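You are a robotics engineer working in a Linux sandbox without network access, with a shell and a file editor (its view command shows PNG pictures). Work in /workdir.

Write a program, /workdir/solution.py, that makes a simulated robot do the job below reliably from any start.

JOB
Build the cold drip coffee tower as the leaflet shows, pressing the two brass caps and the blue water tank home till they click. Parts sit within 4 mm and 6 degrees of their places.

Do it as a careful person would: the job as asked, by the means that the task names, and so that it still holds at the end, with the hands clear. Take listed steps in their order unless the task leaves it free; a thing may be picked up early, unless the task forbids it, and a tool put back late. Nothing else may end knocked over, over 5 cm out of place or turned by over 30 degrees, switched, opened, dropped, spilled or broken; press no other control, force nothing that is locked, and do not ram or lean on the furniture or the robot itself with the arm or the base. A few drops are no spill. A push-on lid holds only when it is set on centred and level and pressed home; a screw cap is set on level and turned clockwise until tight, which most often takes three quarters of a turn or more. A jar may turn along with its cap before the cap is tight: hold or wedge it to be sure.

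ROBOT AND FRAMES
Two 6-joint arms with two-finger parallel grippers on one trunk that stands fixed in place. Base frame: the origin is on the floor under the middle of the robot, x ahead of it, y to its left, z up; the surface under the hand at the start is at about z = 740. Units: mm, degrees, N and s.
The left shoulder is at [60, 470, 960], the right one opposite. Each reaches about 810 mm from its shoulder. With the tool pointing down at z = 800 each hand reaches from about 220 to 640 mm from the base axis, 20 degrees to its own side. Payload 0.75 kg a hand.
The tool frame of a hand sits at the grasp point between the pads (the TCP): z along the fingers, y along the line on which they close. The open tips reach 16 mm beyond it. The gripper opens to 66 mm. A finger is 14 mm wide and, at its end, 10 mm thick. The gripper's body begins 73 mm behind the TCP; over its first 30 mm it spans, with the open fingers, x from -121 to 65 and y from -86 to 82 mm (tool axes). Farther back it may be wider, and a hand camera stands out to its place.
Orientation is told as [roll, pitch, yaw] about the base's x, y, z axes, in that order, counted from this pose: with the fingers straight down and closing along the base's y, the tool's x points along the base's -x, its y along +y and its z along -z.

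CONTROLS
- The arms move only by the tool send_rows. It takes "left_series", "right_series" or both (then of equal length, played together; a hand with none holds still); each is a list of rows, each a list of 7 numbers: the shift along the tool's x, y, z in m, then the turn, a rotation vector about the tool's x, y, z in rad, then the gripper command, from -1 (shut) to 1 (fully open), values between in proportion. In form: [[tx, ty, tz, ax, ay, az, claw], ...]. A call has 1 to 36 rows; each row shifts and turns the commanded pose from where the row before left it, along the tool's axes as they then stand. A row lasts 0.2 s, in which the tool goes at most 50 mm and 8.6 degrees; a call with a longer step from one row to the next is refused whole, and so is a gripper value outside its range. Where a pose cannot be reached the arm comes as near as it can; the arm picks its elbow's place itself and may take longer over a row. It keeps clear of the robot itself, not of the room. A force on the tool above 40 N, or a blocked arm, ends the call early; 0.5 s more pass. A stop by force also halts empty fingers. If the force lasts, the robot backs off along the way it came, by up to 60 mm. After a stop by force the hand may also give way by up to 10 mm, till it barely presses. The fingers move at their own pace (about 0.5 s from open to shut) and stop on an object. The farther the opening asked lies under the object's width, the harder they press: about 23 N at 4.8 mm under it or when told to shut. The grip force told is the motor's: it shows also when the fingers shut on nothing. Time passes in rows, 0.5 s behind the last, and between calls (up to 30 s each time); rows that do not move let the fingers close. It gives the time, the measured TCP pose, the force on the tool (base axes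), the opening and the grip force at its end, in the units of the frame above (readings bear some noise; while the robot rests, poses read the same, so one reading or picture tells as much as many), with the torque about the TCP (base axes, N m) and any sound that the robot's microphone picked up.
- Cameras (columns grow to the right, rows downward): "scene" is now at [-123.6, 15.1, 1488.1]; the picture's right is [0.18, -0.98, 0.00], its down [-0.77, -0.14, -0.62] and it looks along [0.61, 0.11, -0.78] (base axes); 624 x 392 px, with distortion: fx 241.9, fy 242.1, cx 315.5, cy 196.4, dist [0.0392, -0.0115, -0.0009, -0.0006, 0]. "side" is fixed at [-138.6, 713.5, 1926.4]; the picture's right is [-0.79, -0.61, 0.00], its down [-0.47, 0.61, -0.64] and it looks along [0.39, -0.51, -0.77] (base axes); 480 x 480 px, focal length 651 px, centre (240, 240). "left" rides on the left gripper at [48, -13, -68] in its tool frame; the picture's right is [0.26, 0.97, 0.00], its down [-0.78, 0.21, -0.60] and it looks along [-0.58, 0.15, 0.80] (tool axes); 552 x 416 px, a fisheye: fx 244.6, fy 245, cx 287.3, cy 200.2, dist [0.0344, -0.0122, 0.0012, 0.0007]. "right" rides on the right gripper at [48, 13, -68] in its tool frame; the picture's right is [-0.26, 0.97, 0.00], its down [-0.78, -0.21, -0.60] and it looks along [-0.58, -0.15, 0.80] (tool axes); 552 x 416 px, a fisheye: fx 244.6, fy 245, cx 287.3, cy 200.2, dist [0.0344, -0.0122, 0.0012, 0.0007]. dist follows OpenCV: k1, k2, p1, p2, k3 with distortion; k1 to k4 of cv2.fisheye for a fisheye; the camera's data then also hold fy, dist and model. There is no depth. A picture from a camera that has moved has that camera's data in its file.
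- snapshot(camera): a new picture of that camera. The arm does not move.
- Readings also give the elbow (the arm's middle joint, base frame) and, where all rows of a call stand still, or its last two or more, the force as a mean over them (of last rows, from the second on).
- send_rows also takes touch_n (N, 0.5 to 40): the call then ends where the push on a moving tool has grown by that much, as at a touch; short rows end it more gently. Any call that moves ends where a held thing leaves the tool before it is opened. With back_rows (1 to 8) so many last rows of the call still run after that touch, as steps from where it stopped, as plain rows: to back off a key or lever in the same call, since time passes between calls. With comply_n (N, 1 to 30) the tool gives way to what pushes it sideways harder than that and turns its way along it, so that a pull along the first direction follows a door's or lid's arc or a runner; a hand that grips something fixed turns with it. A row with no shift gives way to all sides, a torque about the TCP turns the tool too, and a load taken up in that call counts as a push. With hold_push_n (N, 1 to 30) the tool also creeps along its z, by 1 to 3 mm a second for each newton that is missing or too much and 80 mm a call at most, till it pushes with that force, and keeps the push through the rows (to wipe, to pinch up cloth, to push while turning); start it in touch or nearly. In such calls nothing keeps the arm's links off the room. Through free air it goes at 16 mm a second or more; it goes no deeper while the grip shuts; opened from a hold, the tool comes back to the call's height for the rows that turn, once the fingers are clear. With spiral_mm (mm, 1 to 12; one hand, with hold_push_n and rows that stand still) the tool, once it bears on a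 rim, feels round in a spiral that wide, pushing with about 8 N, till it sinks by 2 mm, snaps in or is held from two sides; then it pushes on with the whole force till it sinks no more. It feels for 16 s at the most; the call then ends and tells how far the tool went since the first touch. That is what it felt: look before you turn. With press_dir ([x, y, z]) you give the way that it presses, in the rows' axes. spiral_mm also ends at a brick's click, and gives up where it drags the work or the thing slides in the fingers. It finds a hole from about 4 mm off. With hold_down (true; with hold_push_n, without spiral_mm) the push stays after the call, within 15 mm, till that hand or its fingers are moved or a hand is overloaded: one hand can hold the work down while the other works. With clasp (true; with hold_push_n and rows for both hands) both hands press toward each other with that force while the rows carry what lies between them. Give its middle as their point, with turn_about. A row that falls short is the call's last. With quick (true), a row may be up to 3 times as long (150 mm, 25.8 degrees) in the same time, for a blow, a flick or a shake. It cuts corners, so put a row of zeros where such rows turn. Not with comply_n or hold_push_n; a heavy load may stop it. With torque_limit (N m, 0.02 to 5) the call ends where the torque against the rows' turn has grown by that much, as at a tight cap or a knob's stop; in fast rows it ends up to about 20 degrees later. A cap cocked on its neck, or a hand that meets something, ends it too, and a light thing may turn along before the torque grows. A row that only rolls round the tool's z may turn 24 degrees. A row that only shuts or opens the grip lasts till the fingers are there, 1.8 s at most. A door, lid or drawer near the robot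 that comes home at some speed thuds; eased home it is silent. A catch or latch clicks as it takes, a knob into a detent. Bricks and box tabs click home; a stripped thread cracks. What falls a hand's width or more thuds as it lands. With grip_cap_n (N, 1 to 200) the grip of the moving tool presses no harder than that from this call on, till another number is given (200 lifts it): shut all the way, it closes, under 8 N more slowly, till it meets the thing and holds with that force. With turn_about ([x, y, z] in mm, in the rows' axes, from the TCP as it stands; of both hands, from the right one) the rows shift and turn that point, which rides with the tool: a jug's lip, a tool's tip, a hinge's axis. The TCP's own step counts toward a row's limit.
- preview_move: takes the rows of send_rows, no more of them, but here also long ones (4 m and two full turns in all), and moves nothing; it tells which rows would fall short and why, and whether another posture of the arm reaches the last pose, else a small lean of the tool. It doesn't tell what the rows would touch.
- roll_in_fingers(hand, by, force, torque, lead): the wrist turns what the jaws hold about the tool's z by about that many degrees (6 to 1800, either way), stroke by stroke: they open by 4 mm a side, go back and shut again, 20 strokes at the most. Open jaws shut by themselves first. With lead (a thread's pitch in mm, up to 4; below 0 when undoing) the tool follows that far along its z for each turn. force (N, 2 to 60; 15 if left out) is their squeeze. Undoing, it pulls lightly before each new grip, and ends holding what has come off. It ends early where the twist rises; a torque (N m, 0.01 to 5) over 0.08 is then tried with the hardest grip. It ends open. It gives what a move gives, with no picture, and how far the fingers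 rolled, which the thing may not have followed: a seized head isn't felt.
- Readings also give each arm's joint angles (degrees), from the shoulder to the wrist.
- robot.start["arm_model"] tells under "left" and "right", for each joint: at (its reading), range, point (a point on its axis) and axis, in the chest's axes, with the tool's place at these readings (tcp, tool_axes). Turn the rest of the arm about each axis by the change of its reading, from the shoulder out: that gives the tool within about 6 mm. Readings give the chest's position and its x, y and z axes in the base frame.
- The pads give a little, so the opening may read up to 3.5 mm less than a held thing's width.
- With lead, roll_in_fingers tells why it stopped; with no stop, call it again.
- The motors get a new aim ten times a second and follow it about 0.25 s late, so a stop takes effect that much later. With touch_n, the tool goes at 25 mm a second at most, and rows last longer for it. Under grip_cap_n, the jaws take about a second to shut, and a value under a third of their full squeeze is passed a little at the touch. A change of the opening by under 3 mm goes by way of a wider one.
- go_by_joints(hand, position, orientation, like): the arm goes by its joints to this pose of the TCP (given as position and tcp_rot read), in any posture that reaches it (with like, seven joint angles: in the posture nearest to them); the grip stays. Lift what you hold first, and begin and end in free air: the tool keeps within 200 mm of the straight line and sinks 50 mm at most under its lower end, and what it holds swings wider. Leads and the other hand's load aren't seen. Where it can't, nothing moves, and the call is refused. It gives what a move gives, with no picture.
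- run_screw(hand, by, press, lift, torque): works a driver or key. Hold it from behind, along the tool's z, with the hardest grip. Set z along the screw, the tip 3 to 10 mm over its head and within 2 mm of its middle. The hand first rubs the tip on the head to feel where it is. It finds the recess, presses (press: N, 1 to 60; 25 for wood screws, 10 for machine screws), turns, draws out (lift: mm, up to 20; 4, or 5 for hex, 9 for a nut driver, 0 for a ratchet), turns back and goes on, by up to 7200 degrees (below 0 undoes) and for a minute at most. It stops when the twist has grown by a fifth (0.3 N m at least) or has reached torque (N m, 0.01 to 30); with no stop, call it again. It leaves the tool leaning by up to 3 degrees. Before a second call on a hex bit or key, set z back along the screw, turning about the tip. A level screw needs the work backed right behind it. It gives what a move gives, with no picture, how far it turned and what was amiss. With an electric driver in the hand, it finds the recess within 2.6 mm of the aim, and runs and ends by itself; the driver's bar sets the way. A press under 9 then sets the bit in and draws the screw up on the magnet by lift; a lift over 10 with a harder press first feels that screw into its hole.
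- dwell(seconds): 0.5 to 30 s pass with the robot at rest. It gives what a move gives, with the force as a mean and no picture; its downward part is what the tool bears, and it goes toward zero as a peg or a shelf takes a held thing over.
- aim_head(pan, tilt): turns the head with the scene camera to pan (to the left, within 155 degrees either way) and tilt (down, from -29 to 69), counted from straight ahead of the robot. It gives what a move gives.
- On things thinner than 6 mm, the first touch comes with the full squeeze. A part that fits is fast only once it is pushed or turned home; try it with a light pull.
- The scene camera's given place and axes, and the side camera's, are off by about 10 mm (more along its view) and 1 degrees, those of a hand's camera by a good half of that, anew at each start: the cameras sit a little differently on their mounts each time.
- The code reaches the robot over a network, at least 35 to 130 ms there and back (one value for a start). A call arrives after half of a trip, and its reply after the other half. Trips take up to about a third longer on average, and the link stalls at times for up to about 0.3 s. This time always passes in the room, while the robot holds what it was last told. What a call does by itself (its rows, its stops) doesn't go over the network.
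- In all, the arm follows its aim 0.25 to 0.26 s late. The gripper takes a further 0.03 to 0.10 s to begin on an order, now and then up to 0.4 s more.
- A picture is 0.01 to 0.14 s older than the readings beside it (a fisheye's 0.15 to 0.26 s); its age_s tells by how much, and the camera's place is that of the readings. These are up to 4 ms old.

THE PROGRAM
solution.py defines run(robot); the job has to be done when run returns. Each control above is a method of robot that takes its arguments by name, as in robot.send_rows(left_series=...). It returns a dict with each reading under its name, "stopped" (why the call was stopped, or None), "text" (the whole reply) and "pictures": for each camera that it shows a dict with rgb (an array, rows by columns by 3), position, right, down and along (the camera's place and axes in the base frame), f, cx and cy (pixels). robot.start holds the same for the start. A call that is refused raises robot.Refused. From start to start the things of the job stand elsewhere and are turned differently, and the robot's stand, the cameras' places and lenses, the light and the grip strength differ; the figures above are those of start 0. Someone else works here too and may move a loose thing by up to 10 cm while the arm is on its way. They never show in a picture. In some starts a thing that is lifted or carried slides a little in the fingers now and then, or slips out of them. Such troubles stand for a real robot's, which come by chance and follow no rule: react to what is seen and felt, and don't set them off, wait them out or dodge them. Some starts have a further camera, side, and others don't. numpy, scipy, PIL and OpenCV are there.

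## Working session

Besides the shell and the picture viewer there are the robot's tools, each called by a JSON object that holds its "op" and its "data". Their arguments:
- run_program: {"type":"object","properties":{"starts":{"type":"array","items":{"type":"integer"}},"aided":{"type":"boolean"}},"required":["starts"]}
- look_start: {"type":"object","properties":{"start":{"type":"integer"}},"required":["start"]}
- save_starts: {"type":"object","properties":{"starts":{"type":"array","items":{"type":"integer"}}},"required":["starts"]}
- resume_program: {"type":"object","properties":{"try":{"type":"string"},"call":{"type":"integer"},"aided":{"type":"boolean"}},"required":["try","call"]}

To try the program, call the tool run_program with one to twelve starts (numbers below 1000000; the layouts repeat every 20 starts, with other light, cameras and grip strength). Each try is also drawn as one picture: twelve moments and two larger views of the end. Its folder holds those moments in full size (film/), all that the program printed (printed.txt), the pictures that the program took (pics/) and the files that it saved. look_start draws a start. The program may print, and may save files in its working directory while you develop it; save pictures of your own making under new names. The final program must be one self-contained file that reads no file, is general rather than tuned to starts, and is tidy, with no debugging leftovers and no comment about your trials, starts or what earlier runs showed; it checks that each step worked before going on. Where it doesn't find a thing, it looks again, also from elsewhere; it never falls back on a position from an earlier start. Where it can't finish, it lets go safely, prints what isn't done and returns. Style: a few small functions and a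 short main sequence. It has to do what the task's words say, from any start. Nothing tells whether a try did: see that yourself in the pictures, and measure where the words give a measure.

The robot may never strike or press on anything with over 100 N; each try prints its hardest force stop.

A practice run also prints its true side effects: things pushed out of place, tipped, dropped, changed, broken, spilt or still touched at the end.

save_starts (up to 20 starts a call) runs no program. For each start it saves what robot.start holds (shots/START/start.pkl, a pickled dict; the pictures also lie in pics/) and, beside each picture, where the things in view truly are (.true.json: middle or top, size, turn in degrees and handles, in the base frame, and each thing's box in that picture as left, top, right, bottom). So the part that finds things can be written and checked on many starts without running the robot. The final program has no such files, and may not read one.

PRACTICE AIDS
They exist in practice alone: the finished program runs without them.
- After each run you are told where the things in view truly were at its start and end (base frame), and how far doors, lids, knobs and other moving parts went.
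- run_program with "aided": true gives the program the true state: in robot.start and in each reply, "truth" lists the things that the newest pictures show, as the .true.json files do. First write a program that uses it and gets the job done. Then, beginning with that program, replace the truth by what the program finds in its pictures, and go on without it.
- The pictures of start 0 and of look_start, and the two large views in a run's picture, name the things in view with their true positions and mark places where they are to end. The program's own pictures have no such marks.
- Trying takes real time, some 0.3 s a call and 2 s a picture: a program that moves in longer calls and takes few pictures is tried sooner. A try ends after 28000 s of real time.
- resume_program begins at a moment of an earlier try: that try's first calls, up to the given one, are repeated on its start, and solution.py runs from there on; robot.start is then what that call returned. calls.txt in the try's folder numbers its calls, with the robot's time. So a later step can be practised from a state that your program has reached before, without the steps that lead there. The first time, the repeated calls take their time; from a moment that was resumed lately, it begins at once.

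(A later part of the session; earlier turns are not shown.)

```bash
cd /workdir; ls; ls runs | tail -5; wc -l src/*.py main.py; diff -rq src src_053
```

```text
__pycache__
build.py
dev
good_048.py
main.py
pics
runs
shots
solution.py
src
src_020
src_023
src_028
src_033
src_037
src_040
src_042
src_046
src_047
src_048
src_050
src_051
src_053
start0
tr.py
v
054_start475
054_start476
054_start477
054_start478
054_start479
    93 src/00_head.py
    60 src/05_belief.py
   105 src/08_shapes.py
   278 src/10_arm.py
   107 src/15_kinds.py
   176 src/20_picture.py
   181 src/25_find.py
   231 src/30_plan.py
   249 src/40_bench.py
   477 src/50_job.py
  1975 main.py
  3932 total
```

```bash
cd /workdir; cat src/50_job.py
```

```text
# ---------------------------------------------------------------- building the tower

# The leaflet's order: the part, its foot's height above the table, what it rests on, and how far along the base.
STEPS = [(BEAKER, 20, BASE, 0), (DARK_POST, 20, BASE, 72), (DARK_POST, 20, BASE, -72), (DARK_SHELF, 112, DARK_POST, 0),
         (FUNNEL, 103, DARK_SHELF, 0), (FILTER, 126, FUNNEL, 0), (DISH, 156, FUNNEL, 0),
         (PALE_POST, 121, DARK_POST, 72), (PALE_POST, 121, DARK_POST, -72), (PALE_SHELF, 201, PALE_POST, 0),
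         (CAP, 210, PALE_POST, 72), (CAP, 210, PALE_POST, -72), (NOZZLE, 191, PALE_SHELF, 0), (TANK, 215, NOZZLE, 0),
         (LID, 280, TANK, 0)]


class Site:
    """A part's place in the tower, on one support or across two, as they are now believed to stand."""

    def __init__(self, bench, kind, height, under, along):
        self.height, self.along, self.drop = height, along, 21 if kind is FILTER else 0
        self.supports = [thing for thing in bench.things if thing.kind is under and thing.placed
                         and along * (inverse(bench.base.pose()) @ thing.pose())[0, 3] > -100]

    def points(self):
        return np.array([apply(thing.pose(), [0 if thing.kind.round else self.along, 0, TABLE + self.height - thing.pose()[2, 3]])
                         for thing in self.supports])

    def pose(self):
        points = self.points()
        return shift(*np.mean(points, 0)) @ turn(2, np.arctan2(*(points[-1] - points[0])[1::-1]))


def around(bench, thing):
    """What the hand must keep clear of while it handles a thing; it may reach into the funnel with the filter."""
    funnels = [other for other in bench.things if other.kind is FUNNEL and other.placed and thing.kind is FILTER]
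    return bench.obstacles(thing, *funnels)


def has_hold(arm, kind):
    return arm.grip == 0 and abs(arm.opening + 1 - kind.width) < 3.5


def come_over(bench, thing, carry):
    """Lines the open hand up above a thing, and returns the pose for gripping it."""
    arm, planned = carry.arm, thing.pose() @ carry.grip
    for _ in range(5):
        thing.waver(1)
        thing.lost = not bench.look(arm, thing).good
        grasp = thing.pose() @ carry.grip
        if thing.lost or norm((grasp - planned)[:3, 3]) > 12:
            raise Trouble("it is not where it was")
        miss = untwist(inverse(arm.hand.pose()) @ raised(thing.kind, grasp))
        if abs(miss[1]) < 1 and norm(miss[:3]) < 2.5 and norm(miss[3:]) < 1.2 * DEG:
            break
        arm.poise(raised(thing.kind, grasp), grasp)
    return grasp


def grip(bench, thing, carry):
    arm, kind = carry.arm, thing.kind
    bench.park(bench.other(arm))
    arm.grip, grasp = room_for(kind), thing.pose() @ carry.grip
    bench.travel(arm, raised(kind, grasp), grasp)
    for leeway in (4, 4.5, 5):
        path = arm.line(come_over(bench, thing, carry), 6)
        arm.follow(path)
        arm.learn(path[-1])
        bench.look(arm, thing)
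        grasp = thing.pose() @ carry.grip
        if norm((grasp - arm.hand.pose())[:3, 3]) < leeway:
            break
        arm.lift(kind)
        arm.poise(raised(kind, grasp), grasp)
    else:
        raise Trouble("the hand did not come down on it")
    arm.set_grip(0)
    if not has_hold(arm, kind):
        raise Trouble("the fingers did not get hold of it")
    thing.grasp(arm)


def take(bench, thing, carry):
    grip(bench, thing, carry)
    carry.arm.lift(thing.kind)
    bench.look(carry.arm, thing)


def press_home(arm, heard):
    """Presses a little harder each time, till a new click or till the thing must be home."""
    for _ in range(9):
        if arm.link.clicked(heard) or arm.force[2] > 22 or norm(arm.force) > 30:
            return
        arm.send(arm.lean_on(-2.5 * UP))


def best_spin(bench, thing, place):
    """The turn about its own axis with which a held thing is best left at a place."""
    costs, turns = carry_costs(bench.holder(thing), thing.kind, place, inverse(thing.local)[None], around(bench, thing), closer=3)
    if not np.isfinite(costs[0]):
        raise Trouble("the hand has no room there")
    return turns[0]


class Setting:
    """Sets a held thing into a site or on a spot, lets go of it and checks that it sits there."""

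    def __init__(self, bench, thing, goal):
        self.bench, self.thing, self.kind, self.goal = bench, thing, thing.kind, goal
        self.arm = bench.holder(thing)
        self.watcher, self.snaps = bench.other(self.arm), self.kind in (CAP, TANK) and goal.supports
        self.spin, self.aside, self.lead, self.heard = np.eye(4), np.eye(4), 0, len(bench.link.sounds)
        self.spin = best_spin(bench, thing, self.place())
        self.pivot = shift(*self.arm.shoulder) @ turn(2, self.arm.solve(self.place() @ inverse(thing.local))[0])
        self.lever, _, level = (inverse(self.pivot) @ self.place())[:3, 3]
        self.swings = abs(level) < 35  # level with the shoulder, that joint alone moves the thing straight up and down

    def place(self):
        """Where the thing is aimed at. A shelf whose posts stand too near or too far apart favours its leading end."""
        spare = norm(np.diff(self.goal.points(), axis=0)) - 144 if self.lead else 0
        return shift(0, 0, self.goal.drop) @ self.goal.pose() @ self.spin @ self.aside @ shift(self.lead * spare / 2, 0, 0)

    def rise(self, height):
        """The move that takes the thing from its place to a height on its way in."""
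        plumb = self.kind.entry / 2 if self.swings else height
        return self.pivot @ turn(1, (plumb - height) / self.lever) @ inverse(self.pivot) @ shift(0, 0, plumb)

    def hand(self, height):
        return self.rise(height) @ self.place() @ inverse(self.thing.local)

    def off(self):
        """The thing's height above its place, and how it lies off its way in."""
        height = (self.thing.pose() - self.place())[2, 3]
        return shift(0, 0, height) @ inverse(self.rise(height) @ self.place()) @ self.thing.pose()

    def glance(self, slack=0.4):
        if not has_hold(self.arm, self.kind):
            raise Trouble("it has slipped out")
        self.thing.waver(slack)
        self.bench.look(self.arm, self.thing)

    def sight(self, doubt=0):
        """Looks with both cameras. With some doubt of the holder's, the other one counts for more."""
        self.glance()
        self.thing.waver(doubt)
        self.bench.look(self.watcher, self.thing)

    def change_view(self, doubt=0):
        """Takes the other hand's camera round to look across the last line of sight."""
        poses = [shift(0, 0, height) @ self.place() for height in (0, self.kind.entry + 10)]
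        busy = [(PALM, self.hand(0)), (PALM, raised(self.kind, self.hand(0)))]
        with suppress(Trouble):
            self.bench.watch(self.watcher, self.thing, poses, 130, [self.eye], busy)
        self.eye = self.watcher.camera.pose()[:3, 3]
        self.sight(doubt)

    def unsettle(self):
        """Allows for a touch that has moved the supports and the hand."""
        self.arm.hand.loosen(spread(0.7, 0.1))
        for support in self.goal.supports:
            if support is not self.bench.base:
                support.shake(0.4, 0.1)

    def holes(self):
        return np.outer([1, -1], [0 if self.kind.round else 72, 0, 0])

    def ends(self):
        """How far the thing's two ends are from their places."""
        return apply(self.off(), self.holes()) - self.holes()

    def misfit(self):
        """By how much the thing would miss the mouth of its place, if it went straight down."""
        return norm(self.ends()[:, :2], axis=1).max() + max(lean_of(self.off()) / DEG - 1, 0)

    def clicked(self):
        return self.bench.link.clicked(self.heard)

    def line_up(self):
        hover = self.kind.entry + (9 if self.swings else 5)
        for _ in range(4):
            for _ in range(3):
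                if self.misfit() < (1.8 if self.swings else 0.7) and abs(self.off()[2, 3] - hover) < 4:
                    break
                self.arm.poise(self.hand(hover), shift(0, 0, -hover) @ self.hand(hover))
                if self.swings:
                    self.arm.ease()
            if self.swings:
                self.refine()
            self.sight()
            if self.misfit() < (0.6 if self.lead else 0.9):
                return

    def refine(self):
        for _ in range(6):
            if norm(self.ends()[:, :2], axis=1).max() < (0.45 if self.lead else 0.6):
                return
            self.arm.nudge(apply(self.thing.pose(), self.holes()), -self.ends() @ self.place()[:3, :3].T)

    def lower(self, height):
        fall = self.off()[2, 3] - height
        if self.swings:
            self.arm.swing(fall / self.lever)
        else:
            self.arm.follow(self.arm.line(shift(0, 0, -fall) @ self.arm.hand.pose(), 2.5))

    def enter(self, deeper):
        """Tries the thing gently in the mouth of its place."""
        self.lower(max(self.kind.entry - 8, 5 if self.snaps else -2) - deeper)
        self.glance()
        return self.ends()[:, 2].max() < self.kind.entry - 3

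    def seat(self):
        self.lower(-3)
        if self.snaps:
            press_home(self.arm, self.heard)
        self.glance(1.5 if self.lead else 0.8)
        return self.ends()[:, 2].max() < (4 if self.goal.supports else 8) or self.clicked()

    def work_in(self):
        """Where only one end of a shelf has passed its post's ledge, eases the other, lines it up and lowers it again."""
        for _ in range(2):
            if not self.lead or self.ends()[:, 2].min() > 5:
                return False
            self.lead = np.sign(self.ends()[:, 2] @ [1, -1])
            self.lower(self.off()[2, 3] + 4)
            self.arm.relax()
            self.unsettle()
            self.sight()
            self.refine()
            if self.seat():
                return True
        return False

    def insert(self):
        """Lines the thing up and lowers it. Where it catches on a rim, lifts it out and tries a little to one side."""
        for attempt in range(12):
            aside = 0.3 * np.sqrt(max(attempt - 1, 0)) * np.exp(2.4j * attempt)
            self.aside = shift(aside.real, aside.imag, 0)
            self.lead = 0.7 * (-1) ** attempt if self.kind is PALE_SHELF and self.goal.supports else 0
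            self.line_up()
            if self.enter(min(attempt, 3) * 0.7) and (self.seat() or self.work_in()):
                return
            self.lower(self.kind.entry + 15)
            self.unsettle()
            self.change_view(doubt=3)
        raise Trouble("it does not go in")

    def let_go(self):
        bench, arm, thing = self.bench, self.arm, self.thing
        arm.relax()
        arm.set_grip(self.kind.width + 5 if self.kind is FILTER else room_for(self.kind))
        seated = shift(0, 0, -self.goal.drop - self.off()[2, 3]) @ thing.pose()
        thing.rest(bench.base if self.goal.supports else None, seated, 1.5, 0.9)
        arm.lift(self.kind)

    def check(self):
        bench, thing = self.bench, self.thing
        near = bench.look(self.arm, thing)
        far = bench.look(self.watcher, thing if near.support < 0.65 else None)
        thing.lost = not (self.clicked() or near.good or far.good)
        if thing.lost:
            raise Trouble("it did not stay there")
        if self.goal.supports:
            askew = self.misfit() > 7 or lean_of(thing.pose()) > (2 if self.kind is LID else 4) * DEG
            if not self.clicked() and (askew or abs(self.off()[2, 3] + self.goal.drop) > 3 + 0.3 * self.kind.entry):
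                raise Trouble("it does not sit right")
            thing.rest(bench.base, self.goal.pose() @ self.spin, 0.7, 0.2)
            thing.placed = True

    def fell_in(self):
        """After a slip over the tower, looks from above and from the side whether the thing has fallen into its place."""
        bench, arm, thing, hand = self.bench, self.arm, self.thing, self.hand(0)
        if not self.goal.supports or norm(self.off()[:2, 3]) > 100:
            return False
        arm.set_grip(room_for(self.kind))
        thing.rest(bench.base, self.goal.pose() @ self.spin, 2, 1.5)
        arm.lift(self.kind)
        bench.travel(arm, raised(self.kind, hand), hand)
        thing.lost = bench.look(arm, thing).support < self.kind.faint + 0.2
        if thing.lost or self.snaps:
            return self.clicked()
        bench.watch(self.watcher, thing, [thing.pose()], 130, [arm.camera.pose()[:3, 3]])
        return bench.look(self.watcher, thing).support > 0.3 and np.abs(self.ends()[:, 2] + self.goal.drop).max() < 3

    def approach(self):
        self.unsettle()
        self.bench.travel(self.arm, self.hand(self.kind.entry + 25), self.hand(0))
        self.thing.waver(1)
        self.eye = self.arm.camera.pose()[:3, 3]
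        for _ in range(1 if self.kind.round or not self.goal.supports else 2):
            self.change_view()

    def run(self):
        try:
            self.approach()
            self.insert()
            self.let_go()
        except Trouble:
            if not self.thing.in_hand or has_hold(self.arm, self.kind) or not self.fell_in():
                raise
        self.check()


def lay_down(bench, thing, pose):
    """Leaves a held thing on the table in any attitude."""
    arm, kind = bench.holder(thing), thing.kind
    pose = pose @ best_spin(bench, thing, pose)
    bench.travel(arm, raised(kind, pose @ inverse(thing.local)), pose @ inverse(thing.local))
    bench.look(arm, thing)
    arm.follow(arm.line(pose @ inverse(thing.local), 3))
    arm.relax()
    arm.set_grip(room_for(kind))
    thing.lay(pose)
    arm.lift(kind)
    thing.lost = not bench.look(arm, thing).good


def put_aside(bench, thing):
    """Stands a held thing on a free spot, or else lays it back as it was."""
    for drop, spot in product((0, 5), free_spots(bench.arms, thing.kind, bench.table, bench.obstacles(thing))):
        try:
            setting = Setting(bench, thing, Spot(spot.place, drop))
        except Trouble:
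            continue
        return setting.run()
    lay_down(bench, thing, shift(0, 0, 2) @ thing.origin)


def recover(bench, thing, arm):
    """After a mishap: gets the hand clear and empty."""
    for _ in range(4):
        try:
            if not (thing.parent is arm.hand and has_hold(arm, thing.kind)):
                arm.set_grip(max(room_for(thing.kind), arm.grip))
                if thing.parent is arm.hand:
                    thing.put(None, shift(*thing.pose()[:2, 3], TABLE))
                    thing.lost = True
            with suppress(Trouble):
                arm.lift(thing.kind)
            if thing.parent is arm.hand:
                bench.look(arm, thing)
                bench.park(bench.other(arm))
                put_aside(bench, thing)
            return
        except Trouble as mishap:
            print(f"{thing.kind.name}: {mishap}")
    raise Trouble(f"the {thing.kind.name} could not be put down")


def bring(bench, things, plan):
    """Carries one of some like things as plan(thing) says, starting over after each mishap. Returns the thing."""
    for margin in (4, 4, 4, 2, 2, 0, 0):
        for arm in bench.arms:
            arm.margin = margin
        for thing in things:
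            if thing.lost:
                bench.search(thing)
        thing, carry = min(((thing, plan(thing)) for thing in things), key=lambda pair: pair[1].cost)
        if not carry.arm:
            uncover(bench, thing)
            continue
        try:
            take(bench, thing, carry)
            if lean_of(carry.goal.pose()) > 45 * DEG:
                lay_down(bench, thing, carry.goal.pose())
            else:
                Setting(bench, thing, carry.goal).run()
            return thing
        except Trouble as mishap:
            print(f"{thing.kind.name}: {mishap}")
            recover(bench, thing, carry.arm)
    raise Trouble(f"the {things[0].kind.name} could not be brought to its place")


def fit_part(bench, kind, site):
    def plan(thing):
        direct = plan_carry(bench.arms, kind, thing.pose(), site, around(bench, thing))
        if direct.cost < 14:
            return direct
        relay = plan_relay(bench.arms, kind, thing.pose(), site, bench.table, around(bench, thing))
        relay.cost += 10
        return cheapest([direct, relay])

    things = [thing for thing in bench.things if thing.kind is kind and not thing.placed]
    for _ in range(4):
        things = [bring(bench, things, plan)]
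        if things[0].placed:
            return
    raise Trouble(f"the {kind.name} could not be brought to its place")


def press_again(bench, thing):
    """Grips a part where it sits in the tower, and presses it home."""
    pose = thing.pose()
    carry = plan_carry(bench.arms, thing.kind, pose, Spot(pose), around(bench, thing))
    if not carry.arm:
        raise Trouble("it is out of reach")
    try:
        grip(bench, thing, carry)
        press_home(carry.arm, len(bench.link.sounds))
    finally:
        carry.arm.relax()
        carry.arm.set_grip(room_for(thing.kind))
        thing.rest(bench.base, pose, 0.7, 0.2)
        carry.arm.lift(thing.kind)


def count_clicks(bench):
    """Where a click is missing, or a part was heard to pop off, presses all that must click once more."""
    things, sounds = [thing for thing in bench.things if thing.placed and thing.kind in (CAP, TANK)], bench.link.sounds
    if sounds.count("snap") - sounds.count("pop") >= len(things):
        return
    for thing in things:
        try:
            press_again(bench, thing)
        except Trouble as mishap:
            print(f"A {thing.kind.name} may not be home: {mishap}.")
    sounds[:] = ["snap"] * len(things)


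def grip_cost(bench, thing, obstacles):
    holds, costs = grips(thing.kind, apply(thing.pose(), [0, 0, thing.kind.pinch])[2] - TABLE)
    return min((costs + carry_costs(arm, thing.kind, thing.pose(), holds, obstacles)[0]).min() for arm in bench.arms)


def foreseen(bench, thing):
    """The obstacles, with the tower as it will stand by the time a thing is needed."""
    needed = max(k for k, step in enumerate(STEPS) if step[0] is thing.kind)
    tower = [(kind.shape, bench.base.pose() @ shift(along, 0, height)) for kind, height, _, along in STEPS[:needed]]
    return bench.obstacles(thing) + tower


def move_aside(bench, thing):
    def plan(thing):
        return cheapest(plan_carry(bench.arms, thing.kind, thing.pose(), spot, bench.obstacles(thing))
                        for spot in free_spots(bench.arms, thing.kind, bench.table, foreseen(bench, thing)))

    bring(bench, [thing], plan)


def uncover(bench, thing):
    """Moves aside the loose part that keeps the hands from a thing. If there is none, the thing must be sought anew."""
    near = [other for other in bench.loose_parts() if other is not thing and norm((other.pose() - thing.pose())[:3, 3]) < 200]
    costs = [grip_cost(bench, thing, bench.obstacles(thing, other)) + grip_cost(bench, other, bench.obstacles(other))
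             for other in near]
    if np.isfinite(costs).any() and grip_cost(bench, thing, bench.obstacles(thing)) > min(costs):
        move_aside(bench, near[np.argmin(costs)])
    else:
        thing.lost = True


def make_room(bench):
    """Moves aside each part that the tower will have put out of the hands' reach by the time it is needed."""
    for thing in bench.loose_parts():
        if thing.kind not in (BEAKER, DARK_POST, DARK_SHELF):
            now, then = (grip_cost(bench, thing, obstacles) for obstacles in (bench.obstacles(thing), foreseen(bench, thing)))
            if then > now + 4:
                move_aside(bench, thing)


def leave(bench):
    """Puts down whatever is still held, and takes both hands clear."""
    for arm in bench.arms:
        for thing in bench.held(arm):
            with suppress(Trouble):
                recover(bench, thing, arm)
    for arm in bench.arms * 2:
        with suppress(Trouble):
            bench.park(arm)


def run(robot):
    bench, steps = Bench(robot), list(STEPS)
    try:
        bench.survey()
        make_room(bench)
        while steps:
            fit_part(bench, steps[0][0], Site(bench, *steps[0]))
            steps.pop(0)
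            count_clicks(bench)
    except (Trouble, ArithmeticError, ValueError) as trouble:
        print(f"Not done: {', '.join(step[0].name for step in steps)} ({trouble}).")
    leave(bench)
```

```bash
cd /workdir; cat src/40_bench.py src/25_find.py
```

```text
# ---------------------------------------------------------------- the robot and what it knows

# Poses of the left hand that show its half of the table (x, y, z, tilt and turn in degrees); the right hand mirrors them.
LOOKOUTS = np.array([(430, 60, 970, 0, -45), (300, 130, 970, -15, -35), (320, 130, 950, 45, -60), (450, 250, 970, -10, -25),
                     (540, 90, 970, 25, -35), (560, 300, 980, 15, -15), (480, 440, 970, 5, 0), (320, 400, 970, -15, -10)])


class Thing(Node):
    def __init__(self, belief, kind):
        super().__init__(belief)
        self.kind, self.placed, self.lost, self.origin = kind, False, False, None

    def lay(self, pose):
        """Takes the thing to lie loose at about this pose."""
        self.put(None, pose)
        self.waver(2.5)
        self.lost = False

    @property
    def in_hand(self):
        return self.parent is not None and not isinstance(self.parent, Thing)

    def may_be_at(self, pose, points):
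        """Whether to believe a fit of so many points. Only a held thing can sink; one in the tower must be well in view."""
        before, after = apply(np.array([self.pose(), pose]), self.kind.corners)[..., 2].min(1)
        return self.in_hand or (after > before - 8 and (self.parent is None or points >= 130))

    def leeway(self, mm):
        """The root of a covariance for the ways the thing can move: between the fingertips, in the tower or on the table."""
        pose, spin = self.pose(), 0 if self.kind.round else 0.4
        if self.in_hand:
            about, moves = self.parent.pose() @ shift(2, 0, 16 - self.kind.depth), spread((1, 0.25, 1), (0.3, 1.2, 0.3))
        elif self.parent or lean_of(pose) > 3 * DEG or pose[2, 3] > TABLE + 18:
            about, moves = pose @ shift(*self.kind.middle), spread(1, (1.2, 1.2, spin))
        else:
            about, moves = shift(*pose[:3, 3]), spread((1, 1, 0.1), (0.05, 0.05, spin))
        return adjoint(inverse(pose) @ about) * moves * mm

    def waver(self, mm):
        self.belief.fade(self.slot, 1, self.leeway(mm))

    def grasp(self, arm):
        """The fingers have shut on the thing, which centres it between them."""
        self.origin = self.pose()
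        self.put(arm.hand, self.origin)
        self.local = shift(0, -apply(self.local, [0, 0, self.kind.pinch])[1], 0) @ self.local
        self.waver(1.5)

    def rest(self, parent, pose, mm, degrees):
        """Takes the thing to stand within about so far of a pose, in the tower or (with no parent) on the table."""
        self.put(parent, pose)
        self.shake(mm, degrees)

    def shake(self, mm, degrees):
        self.loosen(spread((mm, mm, 0.5 * mm), (degrees, degrees, 0 if self.kind.round else 0.4 * mm)))


class Bench:
    def __init__(self, robot):
        self.link, self.belief, self.things, self.base = Link(robot), Belief(), [], None
        self.arms = self.link.arms = [Arm(self.link, name, self.belief) for name in ("left", "right")]
        self.table = SPOTS[0, 0, :2], SPOTS[-1, -1, :2]
        for arm in self.arms:
            self.learn_mounting(arm)

    def learn_mounting(self, arm):
        """Learns how the camera sits on the hand, by the best of several fits of the fingers in its picture."""
        shape, given, root = fingers(arm.opening), inverse(arm.camera.local), adjoint(arm.camera.local) * MOUNTING
        guesses = [given @ twist(root @ draw) for draw in RANDOM.normal(size=(10, 6))]
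        fits = [track(arm.picture, shape, given, root @ root.T, [], guess, 20) for guess in guesses]
        self.measure(arm, arm.hand, shape, [], guess=arm.camera.pose() @ max(fits, key=lambda fit: fit.support).pose, reach=2)

    def other(self, arm):
        return self.arms[arm is self.arms[0]]

    def held(self, arm):
        return [thing for thing in self.things if thing.parent is arm.hand]

    def holder(self, thing):
        return next(arm for arm in self.arms if thing.parent is arm.hand)

    def loose_parts(self):
        return [thing for thing in self.things if thing.kind not in FIXTURES and not thing.placed]

    def obstacles(self, *without):
        return [(thing.kind.shape, thing.pose()) for thing in self.things if thing not in without and not thing.lost]

    def screens(self, thing):
        """The things that may hide a thing."""
        return self.obstacles(thing, *(other for other in self.things if other.kind.clear))

    def measure(self, arm, node, shape, screens, leeway=None, guess=None, reach=15):
        """Seeks a shape in the arm's last picture, where it is expected or else within a leeway, and corrects the belief."""
        pose, back = node.pose(), inverse(arm.camera.pose())
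        slopes = adjoint(inverse(pose)) @ (node.slopes() - arm.camera.slopes())
        cov, screens = slopes @ self.belief.cov @ slopes.T, [(screen, back @ place) for screen, place in screens]
        fit = track(arm.picture, shape, back @ pose, cov, screens, None if guess is None else back @ guess, reach)
        if leeway is not None and fit.support < 0.8:
            wide = track(arm.picture, shape, back @ pose, cov + leeway @ leeway.T, screens, reach=50)
            better = wide.support > max(fit.support + 0.1, 0.48) and wide.evidence > 1.2 * fit.evidence + 5
            if better and node.may_be_at(arm.camera.pose() @ wide.pose, wide.count):
                self.belief.fade(node.slot, 1, leeway)
                fit = wide
        if fit.good:
            self.belief.fuse(slopes, fit.information, fit.pull)
        return fit

    def look(self, arm, focus=None):
        """Takes a picture and measures all things near the camera. Returns the fit of the focus, which may have moved."""
        arm.picture, fits, others = self.link.picture(arm.name), {}, arm.jaws() + self.other(arm).body()
        for thing in sorted(self.things, key=lambda thing: thing is focus):
            to = (inverse(arm.camera.pose()) @ thing.pose())[:3, 3]
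            if norm(to) < 450 and to[2] > 0 and not thing.lost and thing.kind not in FIXTURES:
                leeway = thing.leeway(8) if thing is focus and thing.parent is not self.other(arm).hand else None
                fits[thing] = self.measure(arm, thing, thing.kind.shape, others + self.screens(thing), leeway)
        return fits.get(focus, Fit())

    def travel(self, arm, pose, onward=None):
        if not arm.anchored:
            arm.anchor()
        held = self.held(arm)
        load = np.vstack([np.zeros((0, 3))] + [apply(t.local, hull.skin(10)) for t in held for hull in t.kind.shape.hulls])
        path = plan_route(arm, pose, load, self.obstacles(*held) + self.other(arm).body(), 17 if onward is None else -3)
        arm.follow(path)
        if onward is not None:
            arm.anchor()
            arm.poise(pose, onward)

    def park(self, arm):
        home = shift(*arm.shoulder) @ shift(260, 0, 90) @ TOOL_DOWN
        if norm((home - arm.hand.pose())[:3, 3]) > 40:
            self.travel(arm, home)

    def watch(self, arm, thing, poses, span, eyes, busy=()):
        """Brings the arm's camera to where it would see the thing at some poses, clear of the busy shapes."""
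        points = np.vstack([apply(pose, hull.skin(20)) for pose in poses for hull in thing.kind.shape.hulls])
        arm.grip, obstacles = OPEN, self.obstacles() + self.other(arm).body() + list(busy)
        self.travel(arm, plan_view(arm, points, span, obstacles, self.other(arm).body() + self.screens(thing), eyes))

    def tour(self, arm, scatter):
        """Takes the arm round those of its lookouts that it can get to, and yields after a look from each."""
        side, arm.grip = 1 if arm.name == "left" else -1, OPEN
        self.park(self.other(arm))
        for x, y, z, tilt, yaw in LOOKOUTS + scatter * RANDOM.uniform(-1, 1, LOOKOUTS.shape) * [40, 40, 0, 10, 25]:
            with suppress(Trouble):
                self.travel(arm, shift(x, side * y, z) @ turn(2, side * yaw * DEG) @ turn(1, -tilt * DEG) @ TOOL_DOWN)
                self.look(arm)
                yield

    def view(self, arm):
        return View(arm.picture, arm.camera.pose(), arm.jaws() + self.other(arm).body() + self.obstacles())

    def calibrate(self, arm):
        """Finds the tower's base with an arm whose errors are not yet known."""
        base = self.base
        base.lost = True
        for scatter in (0, 1, 1):
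            for _ in self.tour(arm, scatter):
                view = View(arm.picture, arm.camera.pose(), arm.jaws())
                rough = view.back @ find(BASE, [view], self.table, [])[0]
                jaws = [(shape, view.back @ pose) for shape, pose in arm.jaws()]
                fit = track(arm.picture, BASE.shape, rough, np.diag(spread(10, 4) ** 2), jaws, reach=20)
                if fit.support < 0.7 or fit.count < 200:
                    continue
                pose = arm.camera.pose() @ fit.pose
                if arm is self.arms[0]:
                    base.put(None, shift(*pose[:2, 3], TABLE) @ turn(2, yaw_of(pose)))
                    base.loosen(spread((30, 30, 0.2), (0.05, 0.05, 8)))
                guess = max(pose @ spins(BASE), key=lambda pose: pose[:3, 0] @ base.pose()[:3, 0])
                base.lost = not self.measure(arm, base, BASE.shape, arm.jaws(), guess=guess, reach=3).good
                if not base.lost:
                    return
        raise Trouble("the base is nowhere to be seen")

    def list_things(self, views):
        """Finds each thing in the views. Returns those that need a closer look."""
        doubtful = []
        for kind in PARTS:
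            pose, edges = find(kind, views, self.table, self.obstacles())
            thing = Thing(self.belief, kind)
            thing.lay(pose)
            self.things.append(thing)
            thing.lost = edges < kind.faint
            if kind not in FIXTURES and (edges < 1.3 * kind.faint or lean_of(pose) > 0):
                doubtful.append(thing)
            for view in views if not thing.lost else ():
                view.cover(kind.shape, pose)
        return doubtful

    def set_on_holders(self):
        """Raises each post or shelf that seems to stand inside the rack or the rails."""
        holders = self.obstacles(*(thing for thing in self.things if thing.kind not in (RACK, RAILS)))
        for thing in self.loose_parts():
            pose = thing.pose()
            if lean_of(pose) == 0 and gaps(apply(pose, thing.kind.shape.hulls[0].skin(5))[None], holders) < -3:
                thing.local[2, 3] = TABLE + max(thing.kind.lifts)

    def survey(self):
        """Calibrates both arms on the base, finds all the other things, and goes round once more to measure them."""
        self.base, shots = Thing(self.belief, BASE), []
        self.base.placed, self.things = True, [self.base]
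        for arm in self.arms:
            self.calibrate(arm)
            shots += [(self.view(arm), self.base.pose()) for _ in self.tour(arm, 0)]
        for view, base in shots:
            view.back = view.back @ base @ inverse(self.base.pose())
        views = [view for view, _ in shots]
        self.table = table_top(views)
        doubtful = self.list_things(views)
        self.set_on_holders()
        for thing in self.loose_parts():
            thing.waver(4)
        for arm in reversed(self.arms):
            list(self.tour(arm, 0))
        for thing in doubtful:
            pose, lost = thing.pose(), thing.lost
            try:
                self.search(thing)
            except Trouble:
                thing.lay(pose)
                thing.lost = lost

    def close_views(self, thing, span):
        """Views, from several sides, of where a thing is thought to be."""
        views, eyes = [], []
        near, far = sorted(self.arms, key=lambda arm: norm(arm.shoulder - thing.pose()[:3, 3]))
        for arm in (near, near, far):
            with suppress(Trouble):
                self.park(self.other(arm))
                self.watch(arm, thing, [thing.pose()], span, eyes)
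                self.look(arm)
                views.append(self.view(arm))
                eyes.append(arm.camera.pose()[:3, 3])
        return views

    def search(self, thing):
        """Finds a thing anew: near where it was, else all over the table, and makes sure of it from close by."""
        kind, thing.lost, views, toured = thing.kind, True, [], False
        for _ in range(5):
            before = apply(thing.pose(), kind.middle)
            views = views[-19:] + self.close_views(thing, 250)
            pose, edges = find(kind, views, self.table, self.obstacles())
            if edges < kind.faint:
                views += [self.view(arm) for arm in self.arms for _ in self.tour(arm, toured)]
                toured, (pose, edges) = True, find(kind, views, self.table, self.obstacles())
            elif norm(apply(pose, kind.middle) - before) < 50:
                return thing.lay(pose)
            thing.put(None, pose)
        raise Trouble(f"the {kind.name} is nowhere to be seen")
# ---------------------------------------------------------------- finding things

SPOTS = np.float32(np.stack(np.meshgrid(np.arange(200, 800, 4), np.arange(-640, 600, 4), TABLE, indexing="ij"), -1)[:, :, 0])


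class View:
    """A picture from a known place: its colours told against the table's, and which pixels are not yet spoken for."""

    def __init__(self, picture, camera, screens):
        self.picture, self.back = picture, inverse(camera)
        self.free = np.uint8(picture.shows(np.tensordot([1j, 1], np.indices(picture.rgb.shape[:2]), 1)))
        for shape, pose in screens:
            self.cover(shape, pose)
        red, green, blue = cv2.split(np.log(cv2.GaussianBlur(np.float32(picture.rgb), (0, 0), 0.7) + 6))
        tints = np.dstack([red - green, blue - green, green])
        pixels, free = self.project(SPOTS)
        seen = pick(tints, pixels)[free] if free.any() else tints.reshape(-1, 3)
        tints -= np.median(seen[np.argsort(norm((seen - np.median(seen, 0)) * [5, 5, 1], axis=1))[:len(seen) // 2 + 1]], 0)
        self.tints = [np.float16(tint) for tint in cv2.split(tints)]
        tinted = np.clip(norm(tints * [8, 8, 2], axis=-1) - 0.5, 0, 0.5)
        self.busy = np.float32(np.maximum(norm(picture.grain(), axis=-1) / 127, tinted))

    def cover(self, shape, pose):
        for hull in shape.hulls:
            points = apply(self.back @ pose, hull.skin(20))
            points = points[points[:, 2] > 0.2 * norm(points, axis=1)]
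            if len(points):
                outline = cv2.convexHull(np.int32(pairs(self.picture.project(points)).round()))
                cv2.fillConvexPoly(self.free, outline, 0)
                cv2.polylines(self.free, [outline], True, 0, 4)

    def project(self, points):
        """Pixels for points in the base frame, and whether they are free and near enough to tell."""
        points = apply(np.float32(self.back), points)
        pixels = self.picture.project(points)
        return pixels, (pick(self.free, pixels) > 0) & (norm(points, axis=-1) < 480)


def hue(kind, view):
    """For each pixel, from 0 to 1: whether its tints are the kind's."""
    unlike = sum(((np.float32(tint) - usual) / leeway) ** 2 for tint, usual, leeway in zip(view.tints, *kind.tint))
    return 1 / (1 + unlike / 6) ** 2


def from_above(views, images, height):
    """The mean of what some images, one for each view, show at every spot."""
    total, count = 0, 0.3
    for view, image in zip(views, images):
        pixels, free = view.project(SPOTS + np.float32(UP * height))
        total, count = total + free * pick(image, pixels), count + free
    return np.float32(total / count)


def table_top(views):
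    """The least and the greatest x and y of the table."""
    bare = from_above(views, [np.uint8(cv2.blur(view.busy, (9, 9)) < 0.12) for view in views], 0) > 0.5
    bare = SPOTS[cv2.morphologyEx(np.uint8(bare), cv2.MORPH_OPEN, np.ones((13, 13))) > 0][:, :2]
    return bare.min(0) - 8, bare.max(0) + 8


def within(table, places, margin=0):
    return ((places[..., :2] > table[0] + margin) & (places[..., :2] < table[1] - margin)).all(-1)


def chances(kind, views):
    """For each spot, how much the views show of the kind's colour there, and how little of bare table."""
    height = max(kind.lifts) + 8
    colour = from_above(views, [view.hue for view in views], height)
    clutter = from_above(views, [cv2.blur(view.busy * view.free, (17, 17)) for view in views], height)
    return cv2.blur(colour, (5, 5)) * clutter ** 2 + 1e-12


@cache
def sketches(kind):
    """Points inside a kind; and points on its outline, with their directions, from every side in steps of 15 degrees."""
    inside = np.vstack([hull.middle + 0.8 * (hull.skin(kind.size / 8) - hull.middle) for hull in kind.shape.hulls])
    outlines = np.zeros((24, 12, 2, 48, 3), np.float32)
    for i, j in np.ndindex(24, 12):
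        eye = kind.middle + (200 + kind.size) * (turn(2, i * 15 * DEG) @ turn(1, (j + 0.5) * 15 * DEG))[:3, 2]
        lines = np.array(kind.shape.outline(eye, kind.size / 30))
        behind = hidden(lines[0], eye, kind.shape, -0.2)
        lines = lines[:, behind == behind.all()]
        outlines[i, j] = lines[:, np.linspace(0, lines.shape[1] - 1, 48).astype(int)]
    return np.float32(inside[RANDOM.choice(len(inside), 24)]), outlines


def likeness(kind, poses, views, blur):
    """How well the views bear out a kind at each pose: by its edges, and by its colour."""
    inside, outlines = sketches(kind)
    total, weight = np.zeros((2, len(poses))), np.full((2, len(poses)), 0.3)
    for view in views:
        picture, local = view.picture, np.float32(view.back @ poses)
        middles = apply(local, kind.middle)
        near = np.flatnonzero((norm(middles, axis=1) < 450 + kind.size / 2) & (middles[:, 2] > 0.4 * norm(middles, axis=1)))
        if not len(near):
            continue
        local, trust = local[near], np.minimum((200 + kind.size / 2) / norm(middles[near], axis=1), 1) ** 2
        x, y, z = -np.einsum("nji,nj->in", local[:, :3, :3], middles[near])
        bearing, dip = np.arctan2(y, x) / DEG, np.arctan2(np.hypot(x, y), z) / DEG
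        lines = outlines[np.int32(bearing / 15 + 24.5) % 24, np.int32(dip / 15.001)]
        edge, normals = picture.lines(apply(local, lines[:, 0]), apply(local * np.float32([1, 1, 1, 0]), lines[:, 1]))
        face = picture.project(apply(local, inside))
        for k, (pixels, values) in enumerate([(edge, picture.support(edge, normals, blur)), (face, pick(view.hue, face))]):
            free = pick(view.free, pixels)
            total[k, near] += trust * (values * free).mean(1)
            weight[k, near] += trust * free.mean(1)
    return total / weight


def rest_tilts(kind):
    """The tilts at which a round kind can lie once it has toppled."""
    hull = ConvexHull(kind.corners[:, ::2])
    wide = norm(np.diff(hull.points[hull.simplices], axis=1)[:, 0], axis=1) > 7
    tilts = np.unique(np.abs(np.arctan2(hull.equations[wide, 0], -hull.equations[wide, 1])).round(2))
    return tilts[tilts > 0]


def laid(kind, guesses):
    """Poses for rows of: x and y of the middle, height of the lowest point above the table, turn and tilt."""
    x, y, lift, yaw, tilt = guesses.T
    poses = turn(2, yaw) @ turn(1, tilt) @ shift(*-kind.middle)
    return shift(x, y, TABLE + lift - (poses[:, 2, :3] @ kind.corners.T + poses[:, 2, 3:]).min(1)) @ poses


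def sift(kind, tilts, views, table, obstacles, count):
    """Tries a kind at many likely spots on the table, clear of the obstacles, and refines the best."""
    def merit(guesses, blur):
        poses = laid(kind, guesses)
        edges, colour = likeness(kind, poses, views, blur)
        overlap = np.maximum(-gaps(apply(poses, sketches(kind)[0]), obstacles) - blur, 0)
        return (1 + 0.4 * blur) * edges + 0.7 * np.tanh(2.5 * colour) - 0.2 * overlap + within(table, guesses)

    def best_around(places, scatter, blur):
        guesses = np.c_[places[:, :2] + RANDOM.normal(0, scatter, (count, 2)), RANDOM.choice(kind.lifts, count),
                        RANDOM.uniform(0, 2 * np.pi, count), RANDOM.choice(tilts, count)]
        guesses = guesses[np.argsort(-merit(guesses, blur + kind.size // 80))]
        cells = np.c_[guesses[:, :2] // 25, guesses[:, 4], guesses[:, 3] // 0.8 * (any(tilts) or not kind.round)]
        return guesses[np.sort(np.unique(cells, axis=0, return_index=True)[1])]

    odds = np.float64(chances(kind, views)[within(table, SPOTS)])
    guesses = best_around(RANDOM.choice(SPOTS[within(table, SPOTS)], count, p=odds / odds.sum()), 2, 3)
    places = guesses[np.sort(np.unique(guesses[:, :2] // 25, axis=0, return_index=True)[1])]
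    guesses = np.vstack([places[:15], best_around(places[(RANDOM.geometric(0.15, count) - 1) % len(places)], 7, 2)])
    for share, stride, blur in ((100, 4, 2), (60, 3, 2), (36, 2.5, 1), (24, 2, 1), (16, 1.5, 1), (10, 1, 0), (5, 0.5, 0)):
        guesses, angle = guesses[:share * count // 8000], min(2 / kind.size, 0.05)
        steps = RANDOM.normal(size=(len(guesses), 600 // share + 25, 5)) * [1, 1, 0, angle, angle * any(tilts)]
        steps[:, 0] = 0
        trials = guesses[:, None] + steps * stride * (1 + kind.size / 300)
        merits = merit(trials.reshape(-1, 5), blur).reshape(len(guesses), -1)
        guesses = trials[np.arange(len(guesses)), merits.argmax(1)][np.argsort(-merits.max(1))]
    return laid(kind, guesses[:1])[0]


def filling(kind, pose, views):
    """How many more pixels within the kind's outline have its colour than not."""
    total = 0
    for view in views:
        free = view.free.copy()
        view.cover(kind.shape, pose)
        total, view.free = total + ((free - view.free) * (view.hue - 0.25)).sum(), free
    return total


def right_end_up(kind, pose, views):
    """A thing on its side looks much the same end for end: picks the way round that its colour fills better."""
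    _, low, _, high = kind.barrel
    return max(pose, pose @ shift(0, 0, low + high) @ turn(1, np.pi), key=lambda pose: filling(kind, pose, views))


def find(kind, views, table, obstacles):
    """The likeliest pose of a kind, and how well the views bear it out. It takes more to believe that it has toppled."""
    for view in views:
        view.hue = hue(kind, view)
    poses = [sift(kind, [0.0], views, table, obstacles, 3000 if kind.round else 8000)]
    if kind.round and likeness(kind, poses[0][None], views, 0)[0, 0] < 0.55:
        poses.append(sift(kind, rest_tilts(kind), views, table, obstacles, 8000))
    edges, colour = likeness(kind, np.array(poses), views, 0)
    odds = np.interp([lean_of(pose) / DEG for pose in poses], [0, 10, 30, 110, 140], [1, 0.5, 0.93, 0.93, 0.8])
    scores = edges * np.tanh(4 * colour) * odds
    pose = poses[scores.argmax()]
    return right_end_up(kind, pose, views) if abs(pose[2, 2]) < 0.25 else pose, scores.max()
```

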